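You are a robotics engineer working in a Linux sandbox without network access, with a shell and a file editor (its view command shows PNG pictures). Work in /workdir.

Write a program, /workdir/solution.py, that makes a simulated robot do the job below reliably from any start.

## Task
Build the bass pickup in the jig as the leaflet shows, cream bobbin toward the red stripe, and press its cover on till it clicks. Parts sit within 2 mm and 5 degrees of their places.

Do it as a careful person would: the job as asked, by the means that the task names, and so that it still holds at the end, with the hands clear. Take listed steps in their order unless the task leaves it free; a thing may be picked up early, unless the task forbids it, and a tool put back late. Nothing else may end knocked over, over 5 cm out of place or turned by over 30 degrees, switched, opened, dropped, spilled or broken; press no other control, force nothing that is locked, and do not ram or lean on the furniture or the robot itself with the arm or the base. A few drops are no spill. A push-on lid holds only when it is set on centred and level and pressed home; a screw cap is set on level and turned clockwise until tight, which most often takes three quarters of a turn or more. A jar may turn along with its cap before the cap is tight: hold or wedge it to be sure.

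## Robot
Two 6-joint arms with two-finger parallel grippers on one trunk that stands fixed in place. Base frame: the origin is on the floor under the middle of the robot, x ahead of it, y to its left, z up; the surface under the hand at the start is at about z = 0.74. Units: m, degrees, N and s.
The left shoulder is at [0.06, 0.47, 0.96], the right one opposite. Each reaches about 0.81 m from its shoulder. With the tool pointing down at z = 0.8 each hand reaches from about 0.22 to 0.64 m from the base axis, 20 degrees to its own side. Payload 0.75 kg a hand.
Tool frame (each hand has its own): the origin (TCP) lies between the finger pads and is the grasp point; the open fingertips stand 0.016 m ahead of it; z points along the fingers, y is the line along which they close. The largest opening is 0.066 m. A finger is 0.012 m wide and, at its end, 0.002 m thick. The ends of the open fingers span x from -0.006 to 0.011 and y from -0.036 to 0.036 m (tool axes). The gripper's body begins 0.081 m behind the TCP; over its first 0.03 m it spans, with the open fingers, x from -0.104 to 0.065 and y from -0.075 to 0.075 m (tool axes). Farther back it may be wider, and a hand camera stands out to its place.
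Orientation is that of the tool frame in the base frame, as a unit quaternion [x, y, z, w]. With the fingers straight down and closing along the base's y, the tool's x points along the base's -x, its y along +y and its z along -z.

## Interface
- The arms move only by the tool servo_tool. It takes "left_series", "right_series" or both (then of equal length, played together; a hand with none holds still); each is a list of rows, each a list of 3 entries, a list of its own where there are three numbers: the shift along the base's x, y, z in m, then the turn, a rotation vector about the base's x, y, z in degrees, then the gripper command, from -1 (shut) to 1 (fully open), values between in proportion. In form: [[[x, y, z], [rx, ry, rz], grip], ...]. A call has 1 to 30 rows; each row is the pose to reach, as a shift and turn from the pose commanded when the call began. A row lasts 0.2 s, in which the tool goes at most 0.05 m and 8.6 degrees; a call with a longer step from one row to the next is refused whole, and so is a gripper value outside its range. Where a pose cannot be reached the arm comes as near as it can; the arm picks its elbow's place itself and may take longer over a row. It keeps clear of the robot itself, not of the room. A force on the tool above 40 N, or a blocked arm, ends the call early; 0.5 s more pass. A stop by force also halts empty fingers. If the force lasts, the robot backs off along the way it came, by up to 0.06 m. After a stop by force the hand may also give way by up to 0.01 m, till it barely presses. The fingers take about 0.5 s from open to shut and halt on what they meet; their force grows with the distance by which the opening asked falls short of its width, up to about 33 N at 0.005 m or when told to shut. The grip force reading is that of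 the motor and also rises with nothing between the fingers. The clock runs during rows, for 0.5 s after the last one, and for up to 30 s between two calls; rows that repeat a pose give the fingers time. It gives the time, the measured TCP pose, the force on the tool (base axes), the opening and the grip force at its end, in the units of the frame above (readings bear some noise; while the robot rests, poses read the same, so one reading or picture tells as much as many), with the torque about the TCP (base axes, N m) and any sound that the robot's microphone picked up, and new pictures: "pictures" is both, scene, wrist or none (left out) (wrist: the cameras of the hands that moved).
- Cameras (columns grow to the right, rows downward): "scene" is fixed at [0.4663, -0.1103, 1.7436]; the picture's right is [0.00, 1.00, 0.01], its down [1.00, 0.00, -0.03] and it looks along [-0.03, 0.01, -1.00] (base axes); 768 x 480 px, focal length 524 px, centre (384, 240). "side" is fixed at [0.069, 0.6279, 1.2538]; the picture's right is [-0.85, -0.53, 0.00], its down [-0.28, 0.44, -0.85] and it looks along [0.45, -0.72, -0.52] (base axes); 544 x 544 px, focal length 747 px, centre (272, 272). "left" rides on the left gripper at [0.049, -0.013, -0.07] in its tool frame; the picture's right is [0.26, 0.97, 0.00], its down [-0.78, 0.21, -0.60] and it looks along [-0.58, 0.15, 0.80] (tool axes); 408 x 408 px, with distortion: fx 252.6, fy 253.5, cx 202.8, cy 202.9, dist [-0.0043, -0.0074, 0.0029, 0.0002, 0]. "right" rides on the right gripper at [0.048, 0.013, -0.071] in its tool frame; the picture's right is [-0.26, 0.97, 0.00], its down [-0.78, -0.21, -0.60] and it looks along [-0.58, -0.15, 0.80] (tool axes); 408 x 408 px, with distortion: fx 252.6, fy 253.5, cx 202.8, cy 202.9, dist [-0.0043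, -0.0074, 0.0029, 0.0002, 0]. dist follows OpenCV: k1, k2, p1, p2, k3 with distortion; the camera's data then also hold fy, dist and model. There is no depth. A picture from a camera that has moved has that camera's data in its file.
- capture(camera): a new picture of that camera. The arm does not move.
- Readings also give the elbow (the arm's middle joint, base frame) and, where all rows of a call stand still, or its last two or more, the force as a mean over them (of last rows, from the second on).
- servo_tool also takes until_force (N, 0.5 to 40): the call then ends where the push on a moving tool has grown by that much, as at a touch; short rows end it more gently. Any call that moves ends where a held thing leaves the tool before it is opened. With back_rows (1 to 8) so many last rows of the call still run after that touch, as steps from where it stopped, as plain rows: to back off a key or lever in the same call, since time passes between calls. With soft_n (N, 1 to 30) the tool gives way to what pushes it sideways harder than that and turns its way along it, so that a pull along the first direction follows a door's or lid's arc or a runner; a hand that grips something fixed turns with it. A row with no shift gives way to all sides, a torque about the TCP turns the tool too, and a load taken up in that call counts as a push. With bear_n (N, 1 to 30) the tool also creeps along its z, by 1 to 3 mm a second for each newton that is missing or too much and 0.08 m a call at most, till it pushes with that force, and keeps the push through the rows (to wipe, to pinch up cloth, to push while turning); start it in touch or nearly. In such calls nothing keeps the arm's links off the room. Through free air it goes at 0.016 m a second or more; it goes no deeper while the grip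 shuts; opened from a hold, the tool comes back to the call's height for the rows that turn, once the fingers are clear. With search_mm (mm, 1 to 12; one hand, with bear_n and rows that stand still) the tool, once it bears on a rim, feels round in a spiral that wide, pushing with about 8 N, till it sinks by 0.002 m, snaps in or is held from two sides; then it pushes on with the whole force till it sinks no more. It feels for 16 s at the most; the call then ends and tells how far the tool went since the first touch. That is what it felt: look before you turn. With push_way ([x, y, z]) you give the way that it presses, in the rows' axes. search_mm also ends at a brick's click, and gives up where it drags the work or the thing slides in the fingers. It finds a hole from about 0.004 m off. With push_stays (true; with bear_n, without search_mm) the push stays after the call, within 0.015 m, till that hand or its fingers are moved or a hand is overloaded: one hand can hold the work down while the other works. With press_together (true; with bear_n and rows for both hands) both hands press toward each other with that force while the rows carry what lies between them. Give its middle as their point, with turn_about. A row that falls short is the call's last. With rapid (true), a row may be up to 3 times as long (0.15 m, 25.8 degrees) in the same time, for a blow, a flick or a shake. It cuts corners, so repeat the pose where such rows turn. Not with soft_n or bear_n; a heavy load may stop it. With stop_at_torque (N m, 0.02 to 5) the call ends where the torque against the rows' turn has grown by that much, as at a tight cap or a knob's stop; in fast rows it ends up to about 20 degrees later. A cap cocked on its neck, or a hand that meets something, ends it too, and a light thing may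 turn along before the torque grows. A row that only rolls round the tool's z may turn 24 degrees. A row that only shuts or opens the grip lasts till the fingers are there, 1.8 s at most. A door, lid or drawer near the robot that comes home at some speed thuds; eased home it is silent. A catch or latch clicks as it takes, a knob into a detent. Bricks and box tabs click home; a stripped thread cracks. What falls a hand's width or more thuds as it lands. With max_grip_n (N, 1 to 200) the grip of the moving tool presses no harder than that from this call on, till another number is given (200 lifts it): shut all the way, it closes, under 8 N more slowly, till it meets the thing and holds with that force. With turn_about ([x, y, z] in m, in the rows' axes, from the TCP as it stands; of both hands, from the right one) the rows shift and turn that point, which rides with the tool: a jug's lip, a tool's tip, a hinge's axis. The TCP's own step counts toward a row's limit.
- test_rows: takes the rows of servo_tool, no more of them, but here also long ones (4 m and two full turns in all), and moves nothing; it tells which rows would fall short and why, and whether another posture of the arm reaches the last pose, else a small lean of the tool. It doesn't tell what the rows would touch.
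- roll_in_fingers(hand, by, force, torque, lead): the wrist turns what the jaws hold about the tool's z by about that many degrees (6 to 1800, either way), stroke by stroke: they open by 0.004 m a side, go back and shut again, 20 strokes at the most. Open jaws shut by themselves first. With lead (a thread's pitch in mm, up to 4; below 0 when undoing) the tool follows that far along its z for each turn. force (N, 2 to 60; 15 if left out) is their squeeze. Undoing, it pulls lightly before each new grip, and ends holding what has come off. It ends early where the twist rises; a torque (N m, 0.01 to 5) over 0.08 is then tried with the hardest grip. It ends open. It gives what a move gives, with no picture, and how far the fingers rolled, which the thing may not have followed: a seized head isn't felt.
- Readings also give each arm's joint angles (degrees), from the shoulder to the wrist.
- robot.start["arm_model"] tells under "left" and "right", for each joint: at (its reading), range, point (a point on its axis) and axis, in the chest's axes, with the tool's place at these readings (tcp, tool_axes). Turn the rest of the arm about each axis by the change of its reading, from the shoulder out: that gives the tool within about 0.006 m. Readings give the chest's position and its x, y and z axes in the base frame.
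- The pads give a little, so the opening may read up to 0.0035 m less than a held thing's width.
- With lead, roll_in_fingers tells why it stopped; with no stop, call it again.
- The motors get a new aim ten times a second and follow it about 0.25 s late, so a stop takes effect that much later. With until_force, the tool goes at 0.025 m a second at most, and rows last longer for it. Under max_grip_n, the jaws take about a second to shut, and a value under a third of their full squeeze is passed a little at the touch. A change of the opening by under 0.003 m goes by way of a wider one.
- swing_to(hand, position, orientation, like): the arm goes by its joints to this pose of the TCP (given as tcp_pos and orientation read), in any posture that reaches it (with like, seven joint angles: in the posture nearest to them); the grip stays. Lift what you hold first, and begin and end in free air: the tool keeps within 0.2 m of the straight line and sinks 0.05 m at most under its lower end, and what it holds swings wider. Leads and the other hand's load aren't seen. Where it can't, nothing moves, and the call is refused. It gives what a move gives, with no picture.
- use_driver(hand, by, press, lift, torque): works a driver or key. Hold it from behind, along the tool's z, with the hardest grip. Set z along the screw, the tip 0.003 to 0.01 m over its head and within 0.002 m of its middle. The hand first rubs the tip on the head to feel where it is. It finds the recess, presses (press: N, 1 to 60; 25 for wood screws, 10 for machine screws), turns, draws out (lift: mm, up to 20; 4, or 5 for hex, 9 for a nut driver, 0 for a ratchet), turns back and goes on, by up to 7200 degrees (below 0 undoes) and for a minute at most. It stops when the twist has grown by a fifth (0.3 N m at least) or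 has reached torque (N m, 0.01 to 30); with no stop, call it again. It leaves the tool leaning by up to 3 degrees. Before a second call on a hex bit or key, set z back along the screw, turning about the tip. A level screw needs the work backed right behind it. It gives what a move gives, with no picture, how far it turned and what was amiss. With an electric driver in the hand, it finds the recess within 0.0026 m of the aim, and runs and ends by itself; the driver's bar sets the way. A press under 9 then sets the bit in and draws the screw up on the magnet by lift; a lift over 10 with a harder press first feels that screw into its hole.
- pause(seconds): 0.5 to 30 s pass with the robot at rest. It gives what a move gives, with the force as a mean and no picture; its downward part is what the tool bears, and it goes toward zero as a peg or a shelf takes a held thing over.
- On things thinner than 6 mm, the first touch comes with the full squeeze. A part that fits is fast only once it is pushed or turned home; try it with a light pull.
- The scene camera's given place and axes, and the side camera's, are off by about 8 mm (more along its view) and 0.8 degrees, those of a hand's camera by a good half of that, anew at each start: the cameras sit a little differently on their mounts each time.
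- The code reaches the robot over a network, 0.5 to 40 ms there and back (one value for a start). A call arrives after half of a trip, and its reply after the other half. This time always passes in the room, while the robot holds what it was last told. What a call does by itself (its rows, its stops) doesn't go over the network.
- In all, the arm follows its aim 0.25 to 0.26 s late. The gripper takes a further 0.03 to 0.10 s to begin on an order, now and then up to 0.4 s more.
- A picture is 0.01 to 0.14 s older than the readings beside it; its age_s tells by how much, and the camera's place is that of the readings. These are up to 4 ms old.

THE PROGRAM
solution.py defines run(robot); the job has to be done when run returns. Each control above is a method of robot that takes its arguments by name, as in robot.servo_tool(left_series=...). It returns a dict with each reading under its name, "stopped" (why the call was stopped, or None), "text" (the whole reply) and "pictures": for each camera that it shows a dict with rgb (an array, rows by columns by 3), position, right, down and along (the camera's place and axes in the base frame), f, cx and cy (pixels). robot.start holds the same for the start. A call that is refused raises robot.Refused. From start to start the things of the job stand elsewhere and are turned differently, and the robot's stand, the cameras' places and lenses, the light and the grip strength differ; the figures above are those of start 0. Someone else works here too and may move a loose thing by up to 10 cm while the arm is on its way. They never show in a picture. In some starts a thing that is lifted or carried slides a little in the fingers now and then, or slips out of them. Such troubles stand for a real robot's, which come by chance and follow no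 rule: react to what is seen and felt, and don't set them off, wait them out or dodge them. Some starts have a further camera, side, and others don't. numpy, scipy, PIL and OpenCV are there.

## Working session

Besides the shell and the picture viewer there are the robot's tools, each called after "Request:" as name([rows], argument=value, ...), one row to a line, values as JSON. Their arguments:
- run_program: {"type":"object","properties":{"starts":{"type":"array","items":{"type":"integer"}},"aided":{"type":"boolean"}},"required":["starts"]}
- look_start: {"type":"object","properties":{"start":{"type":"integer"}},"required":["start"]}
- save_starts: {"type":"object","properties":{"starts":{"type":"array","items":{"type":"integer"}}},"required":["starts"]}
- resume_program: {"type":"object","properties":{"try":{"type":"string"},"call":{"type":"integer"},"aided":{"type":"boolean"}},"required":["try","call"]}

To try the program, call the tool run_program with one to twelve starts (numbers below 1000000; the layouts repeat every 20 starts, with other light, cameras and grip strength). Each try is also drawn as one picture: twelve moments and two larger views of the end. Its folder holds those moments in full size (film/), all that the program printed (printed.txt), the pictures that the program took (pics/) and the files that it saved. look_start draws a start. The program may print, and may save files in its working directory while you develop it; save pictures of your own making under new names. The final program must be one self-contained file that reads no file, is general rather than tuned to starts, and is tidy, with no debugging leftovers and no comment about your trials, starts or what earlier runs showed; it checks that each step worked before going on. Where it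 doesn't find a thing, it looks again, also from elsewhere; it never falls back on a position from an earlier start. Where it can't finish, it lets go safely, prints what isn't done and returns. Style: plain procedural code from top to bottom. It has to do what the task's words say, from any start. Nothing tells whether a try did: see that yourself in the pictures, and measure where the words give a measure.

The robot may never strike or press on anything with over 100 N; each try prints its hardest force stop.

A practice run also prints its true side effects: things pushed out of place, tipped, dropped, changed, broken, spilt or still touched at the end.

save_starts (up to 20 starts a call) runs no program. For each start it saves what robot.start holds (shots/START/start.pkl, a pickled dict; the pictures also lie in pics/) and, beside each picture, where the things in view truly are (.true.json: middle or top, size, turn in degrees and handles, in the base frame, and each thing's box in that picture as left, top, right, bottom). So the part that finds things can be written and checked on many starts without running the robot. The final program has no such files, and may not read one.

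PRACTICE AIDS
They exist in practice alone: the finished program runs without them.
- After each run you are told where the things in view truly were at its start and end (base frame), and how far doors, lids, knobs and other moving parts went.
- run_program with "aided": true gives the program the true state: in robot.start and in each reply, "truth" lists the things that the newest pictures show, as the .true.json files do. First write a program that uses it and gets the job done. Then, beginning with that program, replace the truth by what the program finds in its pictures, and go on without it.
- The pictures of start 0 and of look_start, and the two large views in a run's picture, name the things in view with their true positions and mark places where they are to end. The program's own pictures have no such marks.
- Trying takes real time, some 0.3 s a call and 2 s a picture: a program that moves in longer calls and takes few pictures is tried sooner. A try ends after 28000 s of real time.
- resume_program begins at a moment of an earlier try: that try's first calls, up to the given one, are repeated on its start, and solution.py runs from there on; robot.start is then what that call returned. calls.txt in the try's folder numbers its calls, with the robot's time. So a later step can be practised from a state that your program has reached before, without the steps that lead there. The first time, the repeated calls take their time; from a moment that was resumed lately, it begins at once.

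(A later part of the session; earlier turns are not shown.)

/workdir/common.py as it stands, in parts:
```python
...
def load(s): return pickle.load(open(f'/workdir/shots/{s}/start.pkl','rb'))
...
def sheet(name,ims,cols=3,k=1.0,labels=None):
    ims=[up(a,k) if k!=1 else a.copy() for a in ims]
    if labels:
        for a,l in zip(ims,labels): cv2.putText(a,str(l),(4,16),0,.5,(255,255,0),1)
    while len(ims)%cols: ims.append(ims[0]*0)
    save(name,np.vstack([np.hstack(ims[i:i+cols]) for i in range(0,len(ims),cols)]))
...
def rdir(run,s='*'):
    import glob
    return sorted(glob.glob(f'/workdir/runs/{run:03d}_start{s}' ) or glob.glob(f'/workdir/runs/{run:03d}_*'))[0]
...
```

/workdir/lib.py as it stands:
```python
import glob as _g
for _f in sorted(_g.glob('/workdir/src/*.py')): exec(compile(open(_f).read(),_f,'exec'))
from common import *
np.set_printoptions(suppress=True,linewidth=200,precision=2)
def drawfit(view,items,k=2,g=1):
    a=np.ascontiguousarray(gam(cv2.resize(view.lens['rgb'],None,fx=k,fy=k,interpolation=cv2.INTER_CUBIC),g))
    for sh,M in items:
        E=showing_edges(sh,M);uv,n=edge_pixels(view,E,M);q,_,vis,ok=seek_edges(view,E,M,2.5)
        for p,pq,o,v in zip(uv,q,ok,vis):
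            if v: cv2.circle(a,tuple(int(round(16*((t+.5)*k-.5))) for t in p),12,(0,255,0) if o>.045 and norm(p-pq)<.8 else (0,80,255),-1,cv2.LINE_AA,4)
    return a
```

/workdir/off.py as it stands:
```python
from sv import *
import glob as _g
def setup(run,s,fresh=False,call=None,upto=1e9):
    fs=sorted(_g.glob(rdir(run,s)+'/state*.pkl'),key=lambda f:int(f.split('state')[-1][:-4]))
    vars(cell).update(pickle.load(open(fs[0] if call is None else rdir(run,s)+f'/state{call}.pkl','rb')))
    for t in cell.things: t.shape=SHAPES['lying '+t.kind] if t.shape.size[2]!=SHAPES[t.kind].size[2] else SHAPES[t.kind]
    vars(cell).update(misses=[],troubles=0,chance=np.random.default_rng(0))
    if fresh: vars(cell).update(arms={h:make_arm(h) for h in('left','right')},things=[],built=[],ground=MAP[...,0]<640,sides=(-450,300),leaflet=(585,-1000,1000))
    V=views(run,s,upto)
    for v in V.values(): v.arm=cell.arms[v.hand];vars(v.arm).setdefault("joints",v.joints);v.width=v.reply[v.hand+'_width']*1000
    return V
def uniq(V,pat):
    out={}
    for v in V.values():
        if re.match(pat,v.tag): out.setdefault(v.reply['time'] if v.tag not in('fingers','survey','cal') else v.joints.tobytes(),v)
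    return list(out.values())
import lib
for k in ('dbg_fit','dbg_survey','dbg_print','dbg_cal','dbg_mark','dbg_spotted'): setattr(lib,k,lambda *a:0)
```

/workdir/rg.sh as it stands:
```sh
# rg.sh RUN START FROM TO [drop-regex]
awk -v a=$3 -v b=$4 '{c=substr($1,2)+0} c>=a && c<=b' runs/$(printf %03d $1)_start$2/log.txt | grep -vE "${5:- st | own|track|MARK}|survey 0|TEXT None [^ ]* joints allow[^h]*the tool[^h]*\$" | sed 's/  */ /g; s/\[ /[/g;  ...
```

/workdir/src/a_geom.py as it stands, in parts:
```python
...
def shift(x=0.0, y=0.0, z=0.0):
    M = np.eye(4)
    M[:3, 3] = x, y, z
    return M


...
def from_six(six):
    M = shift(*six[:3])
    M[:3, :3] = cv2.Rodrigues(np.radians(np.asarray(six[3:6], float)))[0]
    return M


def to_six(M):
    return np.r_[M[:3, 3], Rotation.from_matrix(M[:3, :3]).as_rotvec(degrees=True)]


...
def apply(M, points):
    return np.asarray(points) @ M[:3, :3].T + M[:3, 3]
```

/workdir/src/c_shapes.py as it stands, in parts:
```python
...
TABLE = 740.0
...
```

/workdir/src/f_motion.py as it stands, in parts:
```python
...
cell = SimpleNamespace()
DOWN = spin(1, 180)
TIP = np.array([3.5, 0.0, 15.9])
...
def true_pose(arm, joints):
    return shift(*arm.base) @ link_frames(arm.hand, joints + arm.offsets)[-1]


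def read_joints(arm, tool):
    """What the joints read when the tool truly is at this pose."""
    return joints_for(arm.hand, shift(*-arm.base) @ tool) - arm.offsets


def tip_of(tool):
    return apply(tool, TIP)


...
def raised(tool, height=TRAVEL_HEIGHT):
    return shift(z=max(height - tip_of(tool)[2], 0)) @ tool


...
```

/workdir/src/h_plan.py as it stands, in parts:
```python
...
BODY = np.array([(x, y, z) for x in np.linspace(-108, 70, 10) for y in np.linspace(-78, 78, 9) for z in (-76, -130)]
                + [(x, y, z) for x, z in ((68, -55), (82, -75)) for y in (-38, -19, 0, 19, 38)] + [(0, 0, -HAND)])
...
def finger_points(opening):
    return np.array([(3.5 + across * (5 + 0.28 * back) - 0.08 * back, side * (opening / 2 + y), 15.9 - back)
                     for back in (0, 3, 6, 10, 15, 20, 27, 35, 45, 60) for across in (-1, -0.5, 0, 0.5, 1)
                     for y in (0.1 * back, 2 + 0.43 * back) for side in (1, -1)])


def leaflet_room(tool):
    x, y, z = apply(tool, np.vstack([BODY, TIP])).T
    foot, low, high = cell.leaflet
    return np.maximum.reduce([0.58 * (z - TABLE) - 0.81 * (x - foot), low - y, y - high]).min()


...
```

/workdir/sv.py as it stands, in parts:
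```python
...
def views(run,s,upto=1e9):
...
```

View /workdir/v/a.png

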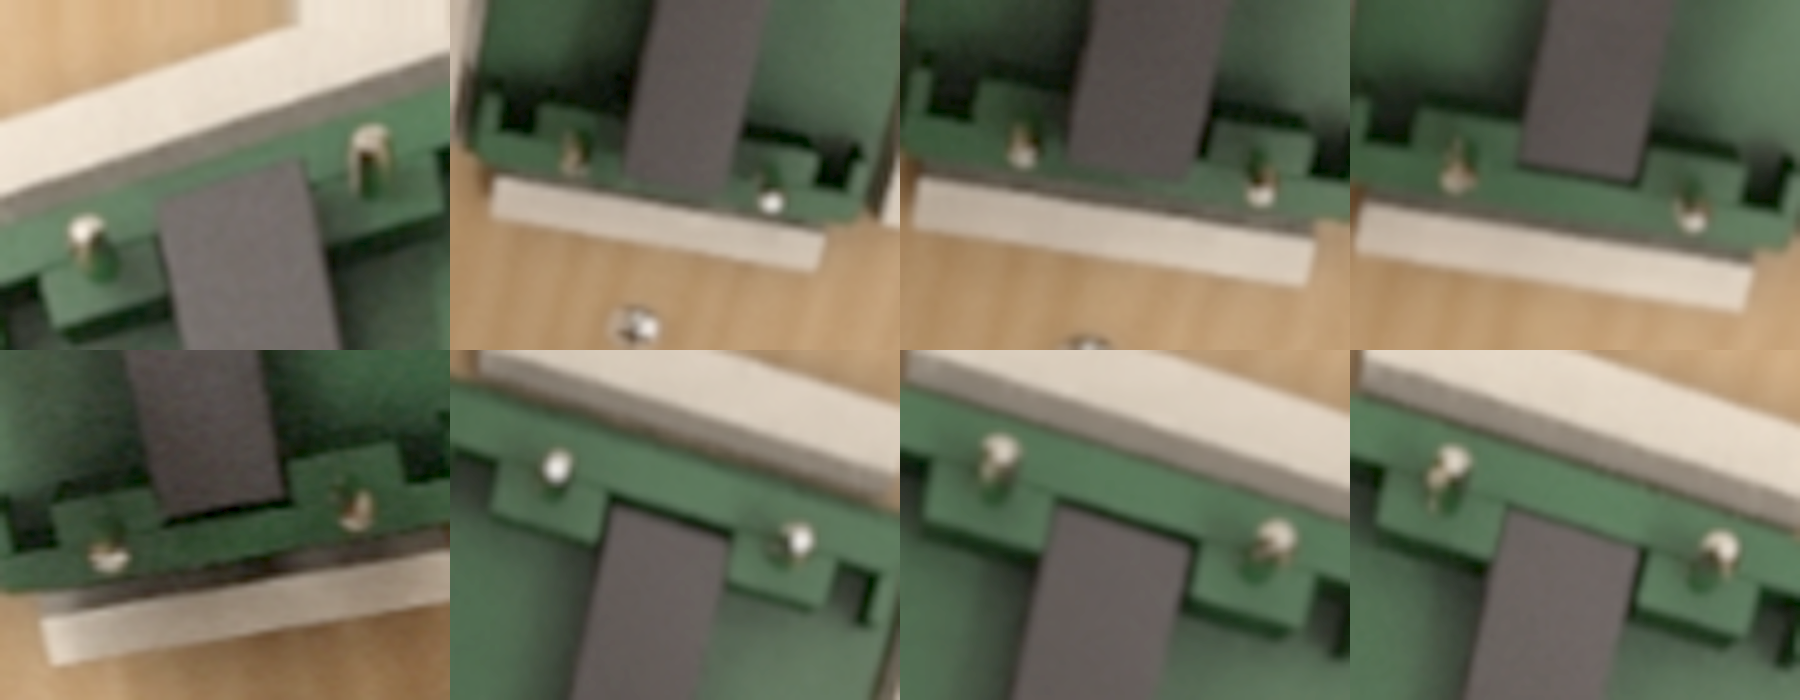

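```bash
cd /workdir && sed -n 860,873p runs/030_start54/calls.txt; cat > t59.py <<'E'
from off import *
for c in (863,867,869):
    vars(cell).update(pickle.load(open(rdir(30,54)+f'/state{c}.pkl','rb')))
    for a in cell.arms.values(): print(c,a.hand,a.parked,tip_of(a.tool),to_six(a.tool@DOWN)[3:],a.joints,leaflet_room(a.tool))
E
python t59.py; W=200 ./rg.sh 30 54 915 1010 " own|stops so far: 3[^t]*the hardest at 51 N'.$" | head -50; grep -h " peck " runs/030*/log.txt | sed 's/\[[0-9]* t[0-9]*\]//; s/[][]/ /g' | awk '{e=sqrt($5*$5+$6*$6); if(e>1.3) print}'
```

```text
860 966.5 s servo_tool
861 967.4 s servo_tool
862 968.4 s pause
863 968.4 s capture
864 973.5 s servo_tool
865 978.0 s servo_tool
866 982.8 s servo_tool
867 983.9 s servo_tool
868 984.8 s swing_to
869 986.8 s servo_tool
870 987.6 s swing_to
871 990.1 s servo_tool
872 990.8 s servo_tool
873 991.5 s swing_to
863 left False [459.03 -32.15 804.81] [-17.31   7.51 133.59] [-53.33  58.6   41.77   6.61  63.98 168.79] 134.1088571418279
863 right True [ 249.29 -402.33  969.43] [ 0.85 -1.48 -0.09] [ 19.21 -29.08 132.37   1.93  72.46  18.12] 372.6074800418919
867 left False [635.33 163.81 847.6 ] [-28.31   5.99  72.38] [-22.99  54.29  45.13 -15.69  60.84 -92.9 ] 23.259975789431643
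867 right True [ 249.29 -402.24  969.73] [ 0.94 -1.56 -0.14] [ 19.17 -29.17 132.37   1.99  72.44  18.11] 372.94805521987234
869 left False [652.55 196.95 851.58] [-29.28  15.91 106.26] [ -19.11   53.6    46.34  -18.2    60.44 -123.01] 26.950239478162104
869 right True [ 249.3  -402.24  969.81] [ 0.94 -1.57 -0.14] [ 19.17 -29.18 132.37   1.99  72.45  18.11] 373.00989008805004
922 spotted Lgo18(437,-64)0.50 go18(438,-70)0.46 Lgo18(437,-105)0.41 go18(431,-101)0.40 go18(440,-56)0.35 Lgo18(437,-52)0.33 Lgo18(436,-76)0.26 Lgo38(452,-83)0.23 go18(436,-110)0.19
922 survey Lgold18(437,-64,86):0.50
922 MARK gold pole
922 plan gold pole 4.8 right [-13. 0 14. -59. 0 170.] [335. -20. 751. -116. 0 138.] True
925 #253 locate gold pole 28/42 [-0.45 -2.73 9.42 0.03 -1.04 3.]
927 st [-7.02 0.48 -11.41 -1.1 1.19 0.62] z54.9 lead [0.81 -0.4] Fz 7.6
928 st [-6.88 0.34 -10.9 -1.2 1.22 0.77] z54.4 lead [0.94 -0.36] Fz 8.0
929 st [-6.16 0.14 -9.87 -1.32 1.11 0.7] z53.4 lead [1.08 -0.41] Fz 8.6
930 st [-5.66 0.14 -9.45 -1.24 0.99 0.76] z52.9 lead [1.21 -1.04] Fz 9.6
931 st [-5.32 -0.38 -9.19 -1.26 0.87 0.63] z52.7 lead [1.38 -1.19] Fz 10.8
932 st [-5.23 -0.16 -8.25 -1.15 0.82 0.59] z51.7 lead [1.46 -0.48] Fz 11.2
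933 st [-4.87 -0.54 -6.58 -1.1 0.84 0.54] z50.1 lead [1.5 -0.47] Fz 11.4
934 st [-4.13 -0.71 -6.47 -1.1 0.61 0.58] z50.0 lead [1.37 -0.46] Fz 12.2
935 st [-4.14 -0.78 -6.47 -1.1 0.56 0.65] z50.0 lead [1.36 -0.46] Fz 12.8
936 st [-4.06 -0.81 -6.32 -1.1 0.54 0.64] z49.8 lead [1.36 -0.46] Fz 13.2
937 st [-3.96 -1.02 -6.37 -1.12 0.53 0.63] z49.9 lead [1.35 -0.46] Fz 13.7
938 st [-3.89 -1.11 -6.38 -1.13 0.52 0.64] z49.9 lead [1.35 -0.45] Fz 13.6
939 st [-3.77 -1.01 -6.29 -0.92 0.44 0.62] z49.8 lead [1.35 -0.45] Fz 13.3
940 st [-3.62 -1.12 -6.32 -0.91 0.4 0.63] z49.8 lead [1.36 -0.42] Fz 13.6
942 st [-5.36 -2.95 -18.29 -1.53 1.29 0.38] z49.8 lead [1.77 -0.41] Fz 16.9
943 st [-5.1 -2.81 -18.21 -1.79 1.06 0.22] z49.8 lead [2.02 -0.41] Fz 17.5
944 st [-5.44 -2.98 -17.99 -1.73 1.13 0.25] z49.5 lead [2.06 -0.4] Fz 20.2
945 st [-5.81 -3.32 -18.17 -1.71 1.29 0.33] z49.7 lead [2.19 -0.38] Fz 22.2
946 st [-5.83 -3.3 -18.13 -1.7 1.3 0.33] z49.7 lead [2.21 -0.38] Fz 20.9
947 st [-6.04 -3.42 -18.16 -1.69 1.43 0.3] z49.7 lead [2.21 -0.38] Fz 20.0
948 st [-6.04 -3.5 -18.16 -1.7 1.44 0.29] z49.7 lead [2.21 -0.38] Fz 21.9
949 st [-6.12 -3.58 -18.17 -1.7 1.45 0.3] z49.7 lead [2.21 -0.37] Fz 20.1
950 st [-6.48 -3.79 -17.9 -1.7 1.53 0.44] z49.4 lead [2.2 -0.37] Fz 21.6
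951 st [-6.38 -3.79 -17.8 -1.69 1.52 0.44] z49.4 lead [2.24 -0.37] Fz 21.3
952 st [-6.36 -3.83 -17.8 -1.68 1.53 0.44] z49.3 lead [2.23 -0.37] Fz 20.6
953 st [-6.15 -3.78 -17.93 -1.53 1.07 0.75] z49.5 lead [2.23 -0.37] Fz 19.4
954 st [-5.75 -3.98 -18.01 -1.53 0.98 0.67] z49.6 lead [2.25 -0.33] Fz 18.4
955 st [-5.51 -4. -18. -1.51 1.1 0.47] z49.5 lead [2.24 -0.32] Fz 18.4
955 TROUBLE something is in the way of the gold pole
996 spotted Lgo18(439,-65)0.59 go18(502,-71)0.53 go38(459,-91)0.53 Lgo38(459,-90)0.47 Lgo18(507,-74)0.47 Lgo14(293,-282)0.46 go18(436,-70)0.44 Lgo0(679,215)0.44 Lgo18(439,-50)0.44
996 survey rack0(372,-279,25):0.91 Lgold18(439,-65,88):0.59
1006 spotted Lgo18(437,-62)0.56 go18(439,-70)0.49 Lgo18(437,-105)0.42 Lgo18(438,-50)0.40 go38(450,-91)0.40 go18(430,-100)0.39 Lgo18(437,-74)0.34 go18(438,-61)0.34 Lgo38(452,-89)0.33
1006 survey Lgold18(437,-62,90):0.56
1006 MARK gold pole
1006 plan gold pole 4.6 right [-8. 0 18. 0 -42. 0.] [329. -15. 751. 52. 68. -62.] True
1009 #269 locate gold pole 18/42 [-5.92 -1.07 -0.2 0 0 -0.4]
1009 TROUBLE the gold pole isn't where it was
 peck 7.2 5.1 -1.0   0.79  1.14 -4.13  0.31 -0.01  0.1  
 peck 19 12.3 -1.4    1.34   0.96 -10.9    0.31  -0.52  -0.02 
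 peck 19 11.8 -3.1   1.01  0.91 -8.62  0.42 -0.26 -0.05 
 peck 19 11.7 -3.2  -0.27 -1.6  -8.43 -0.15 -0.28 -0.18 
 peck 19 12.0 -0.1    1.22   0.56 -11.87   0.31  -0.2   -0.01 
 peck 19 10.1 -2.8   1.57  0.24 -7.27  0.49 -0.37  0.13 
 peck 19 8.5 -3.5   0.3  -1.89 -5.06 -0.52 -0.3   0.25 
 peck 7.2 6.0 0.3   2.48  2.07 -6.38  0.72 -0.21 -0.55 
 peck 4 3.8 -1.3   1.54  0.55 -2.48  0.15 -0.36  0.11 
 peck 19 12.0 -2.6   1.56  0.65 -9.4   0.21 -0.48  0.01 
 peck 6 0.5 5.1  -1.   -1.34 -5.56 -0.15  0.39  0.02 
 peck 6 0.5 -0.5   1.89  0.75  0.02  0.47 -0.3  -0.11 
 peck 19 11.4 -2.7   0.98 -1.44 -8.69 -0.76 -0.26  0.07 
 peck 7.2 0.5 -0.2   0.69 -1.21 -0.27  0.05 -0.86 -0.12 
 peck 7.2 4.4 -0.0  -1.51 -0.41 -4.39  0.12  0.19  0.06 
 peck 19 10.9 -0.2    1.57   1.05 -10.71   0.39  -0.18  -0.14 
 peck 19 12.1 -1.2    1.1    1.16 -10.96   0.35   0.04  -0.22 
 peck 19 12.9 -3.7   1.25  1.19 -9.17  0.58 -0.15  0.05 
 peck 6 0.5 -1.1   1.8   1.1   0.62  0.14 -0.33 -0.04 
 peck 19 11.0 -1.0    1.14  -1.19 -10.01  -0.44  -0.14   0.08 
 peck 19 11.2 -1.0    1.27   0.51 -10.22   0.11  -0.09   0.05 
```

```bash
cd /workdir && grep -h "stopped in row" runs/030_start54/log.txt | cut -c 200-900 | head -3; cat > t59.py <<'E'
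from off import *
for c in (867,869):
    vars(cell).update(pickle.load(open(rdir(30,54)+f'/state{c}.pkl','rb')))
    a=cell.arms['left'];P=np.vstack([BODY,TIP,finger_points(66)]);x,y,z=apply(a.tool,P).T;foot,low,high=cell.leaflet
    d=np.maximum.reduce([0.58 * (z - TABLE) - 0.81 * (x - foot), low - y, y - high])
    for i in d.argsort()[:4]: print(c,P[i],x[i],y[i],z[i],d[i])
E
python t59.py; grep -n "0.58\|0\.81" t*.py | head
```

```text
hardest at 40 N', 'stopped in row 4 (left hand): the force on the tool passed its limit at 40 N (the readings are from after the stop); the commanded pose is now the measured one']

hardest at 43 N', 'stopped in row 8 (left hand): the force on the tool passed its limit at 43 N (the readings are from after the stop); the commanded pose is now the measured one']
867 [ -1.5 -35.   15.9] 669.4510486646182 160.7666385884378 856.3464042751688 0.6955650612571702
867 [ -2.58 -36.29  12.9 ] 670.4140419846824 162.68309735146104 859.0353315101721 1.475118268307071
867 [  1.  -35.   15.9] 668.6680793902683 158.55168080304355 857.2013435270139 1.8256349395507385
867 [ -1.5 -33.   15.9] 667.5907683545743 161.19358464179697 855.748847386175 1.8558091167763706
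869 [ 3.5  0.  15.9] 652.5543694579607 196.9502394781621 851.5760279179719 26.950239478162104
869 [  8.5 -33.   15.9] 684.9202407629512 203.86429891172511 855.8941475107979 33.864298911725115
869 [  8.5 -35.   15.9] 686.8000061939115 204.53708177164685 856.0118129176178 34.537081771646854
869 [  9.1 -33.3  12.9] 684.7366912109571 204.7554059670453 858.8305122323408 34.755405967045306
t19.py:17:    B=bytag(4);X=from_six((48.0, 12.8, -70.7, -25.63, -33.39, 100.81))@from_six([-3.74,.6,2.34,-.85,-.07,-.74]);ims=[]
t59.py:5:    d=np.maximum.reduce([0.58 * (z - TABLE) - 0.81 * (x - foot), low - y, y - high])
```

```bash
cd /workdir && cat > t59.py <<'E'
from off import *
vars(cell).update(pickle.load(open(rdir(30,54)+f'/state869.pkl','rb')))
a=cell.arms['left'];P=np.vstack([BODY,TIP,finger_points(66)]);foot,low,high=cell.leaflet
t=[t for t in cell.things if t.state=='loose' and 'gold' in t.kind][0];print(to_six(t.pose))
goal=t.pose@shift(z=40)@from_six([-9,5,28,-35,9,146])@DOWN
def rep(T):
    x,y,z=apply(T,P).T
    d=np.maximum.reduce([0.58 * (z - TABLE) - 0.81 * (x - foot), low - y, y - high]);i=d.argmin();print(tip_of(T),P[i],np.array([x[i],y[i],z[i],d[i]]),read_joints(a,T),x.max())
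for j in np.linspace(a.joints,read_joints(a,raised(goal)),5): rep(true_pose(a,j))
rep(goal);rep(shift(z=-40)@goal)
E
python t59.py; grep -i -A3 "end\b" runs/030_start54/printed.txt | head
```

```text
[668.03 230.39 740.    -0.     0.    -0.  ]
[652.55 196.95 851.58] [ 3.5  0.  15.9] [652.55 196.95 851.58  26.95] [ -19.11   53.6    46.34  -18.2    60.44 -123.01] 724.5948785651868
[657.39 206.04 842.54] [ 8.5 33.  15.9] [631.06 185.56 843.56  24.38] [ -19.64   52.61   49.41  -13.92   56.44 -134.86] 730.1240945177396
[661.58 214.85 835.15] [ 9.1  36.29 12.9 ] [636.27 188.41 839.34  18.41] [ -20.16   51.61   52.48   -9.64   52.44 -146.71] 731.3696604086595
[665.12 223.02 829.34] [11.5  41.45  0.9 ] [638.9  190.53 845.58  20.53] [ -20.69   50.62   55.56   -5.36   48.45 -158.57] 728.6408997466294
[667.97 230.25 825.  ] [ 13.9   46.61 -11.1 ] [641.8  191.35 853.49  21.44] [ -21.21   49.63   58.63   -1.07   44.45 -170.42] 722.3905886104999
[667.97 230.25 795.4 ] [ 68.  38. -55.] [670.47 184.07 887.55  17.97] [ -21.21   52.16   59.68   -1.47   40.88 -169.86] 722.3872779392935
[667.97 230.25 755.4 ] [ 82.  38. -75.] [673.37 182.19 871.72  12.19] [ -21.21   56.19   59.93   -2.07   36.63 -169.09] 722.3872779392935
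```

```bash
cd /workdir && rm -f v/a.png; python - <<'E'
from sv import *
V=views(30,54,252)
S=[v for n,v in V.items() if n>237 and v.tag=='survey' and v.hand=='left']
sheet('a',[gam(v.lens['rgb'],.8) for v in S[:6]],3,1.3)
E
```

```text
(no output)
```

View /workdir/v/a.png

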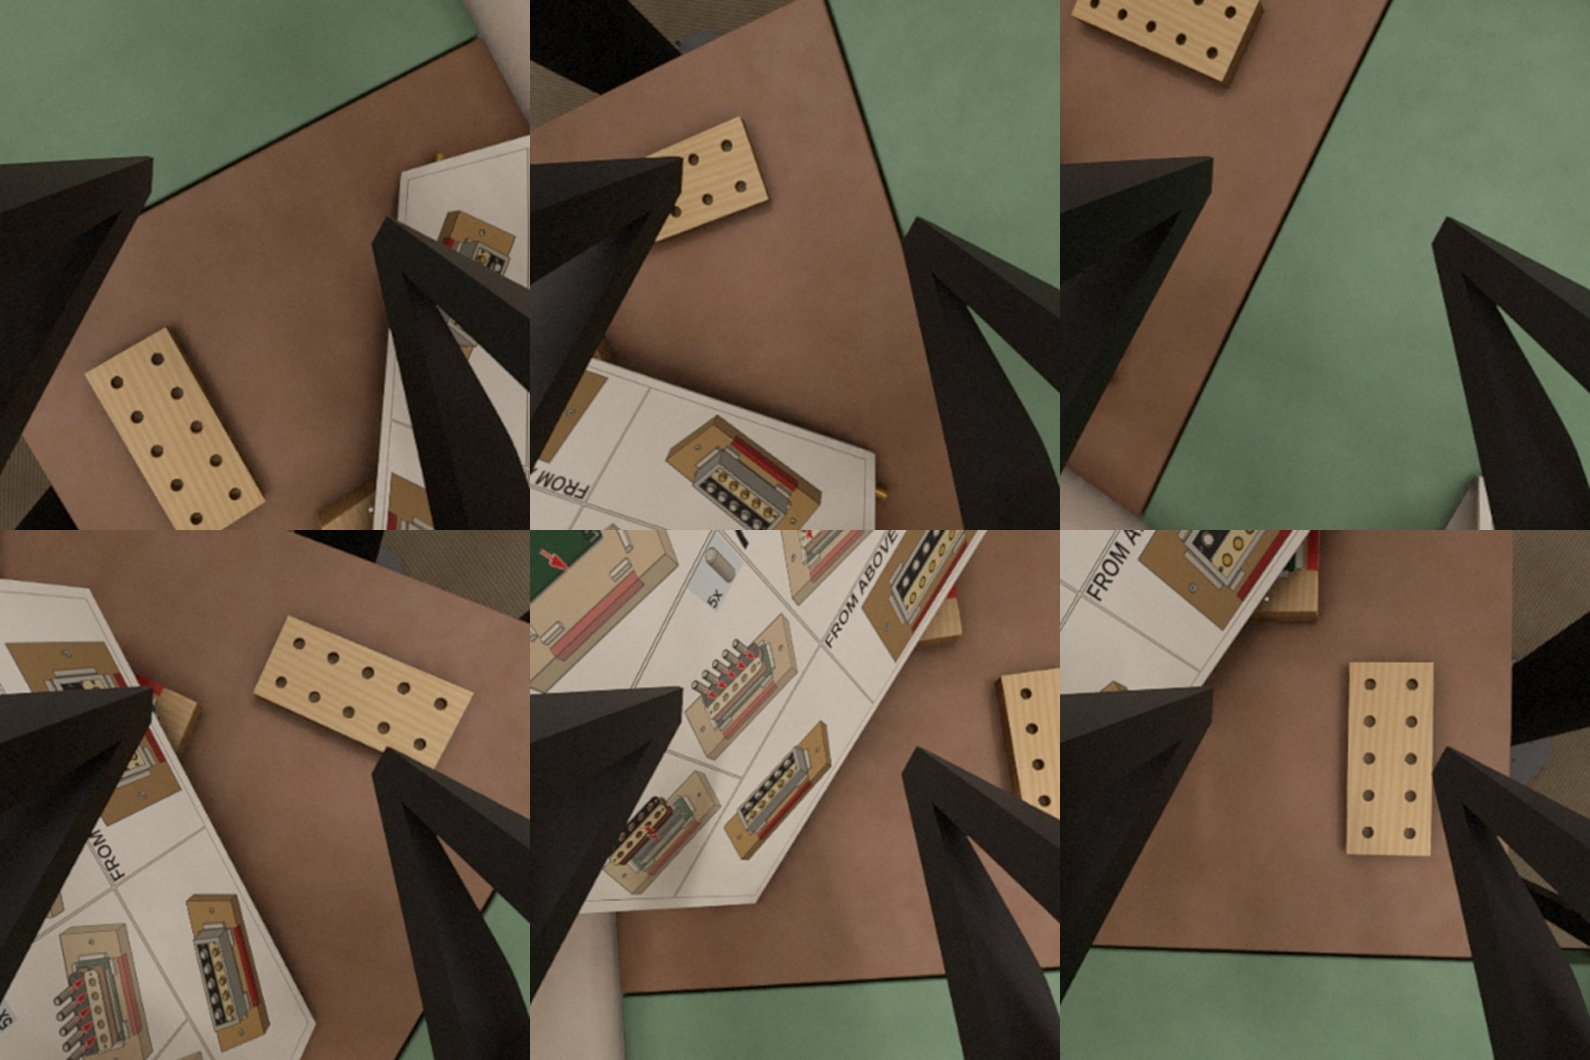

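```bash
cd /workdir && python - <<'E'
from sv import *
V=views(30,54,252)
S=[v for n,v in V.items() if n>237 and v.tag=='survey' and v.hand=='left']
for i,(u,w) in ((0,(475,38)),(0,(525,125)),(2,(1140-1060,508)),(4,(618-530,970-530))):
    v=S[i];L=v.lens;r=v.pose[:3,:3]@[(u/1.3-L['cx'])/L['f'],(w/1.3-L['cy'])/L['f'],1];print(v.pose[:3,3]+r*(TABLE-v.pose[2,3])/r[2])
E
for k in base ferrite spacer black cream silver gold cover; do echo -n "$k: "; cat runs/030*/log.txt runs/027*/log.txt| awk -v K=$k '/ plan /{k=$4} k==K && / gripped /{print $4}' | sort -n | uniq -c | awk '{printf "%s(%s) ",$2,$1}'; echo; done
```

```text
[777.94 335.53 740.  ]
[781.01 239.92 740.  ]
[782.29 336.01 740.  ]
[793.24 313.9  740.  ]
base: 47.9(4) 48.0(11) 48.099999999999994(3) 48.2(1) 
ferrite: 0.0(3) 10.3(1) 10.5(7) 10.6(17) 
spacer: 2.4(1) 2.5(7) 2.6(6) 2.7(15) 2.8(6) 2.9(1) 
black: 20.5(1) 20.6(2) 20.7(2) 20.8(5) 20.9(4) 21.0(2) 21.1(3) 21.3(2) 21.4(1) 
cream: 20.6(2) 20.7(2) 20.8(3) 20.9(6) 21.0(3) 21.1(5) 22.1(1) 22.4(1) 
silver: 0.0(7) 4.6(2) 7.0(1) 7.8(2) 7.9(1) 8.0(15) 8.1(7) 8.200000000000001(17) 8.3(25) 8.4(4) 
gold: 8.0(16) 8.1(6) 8.200000000000001(14) 8.3(23) 
cover: 3.1(1) 4.0(1) 48.0(1) 48.2(1) 48.300000000000004(8) 
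```

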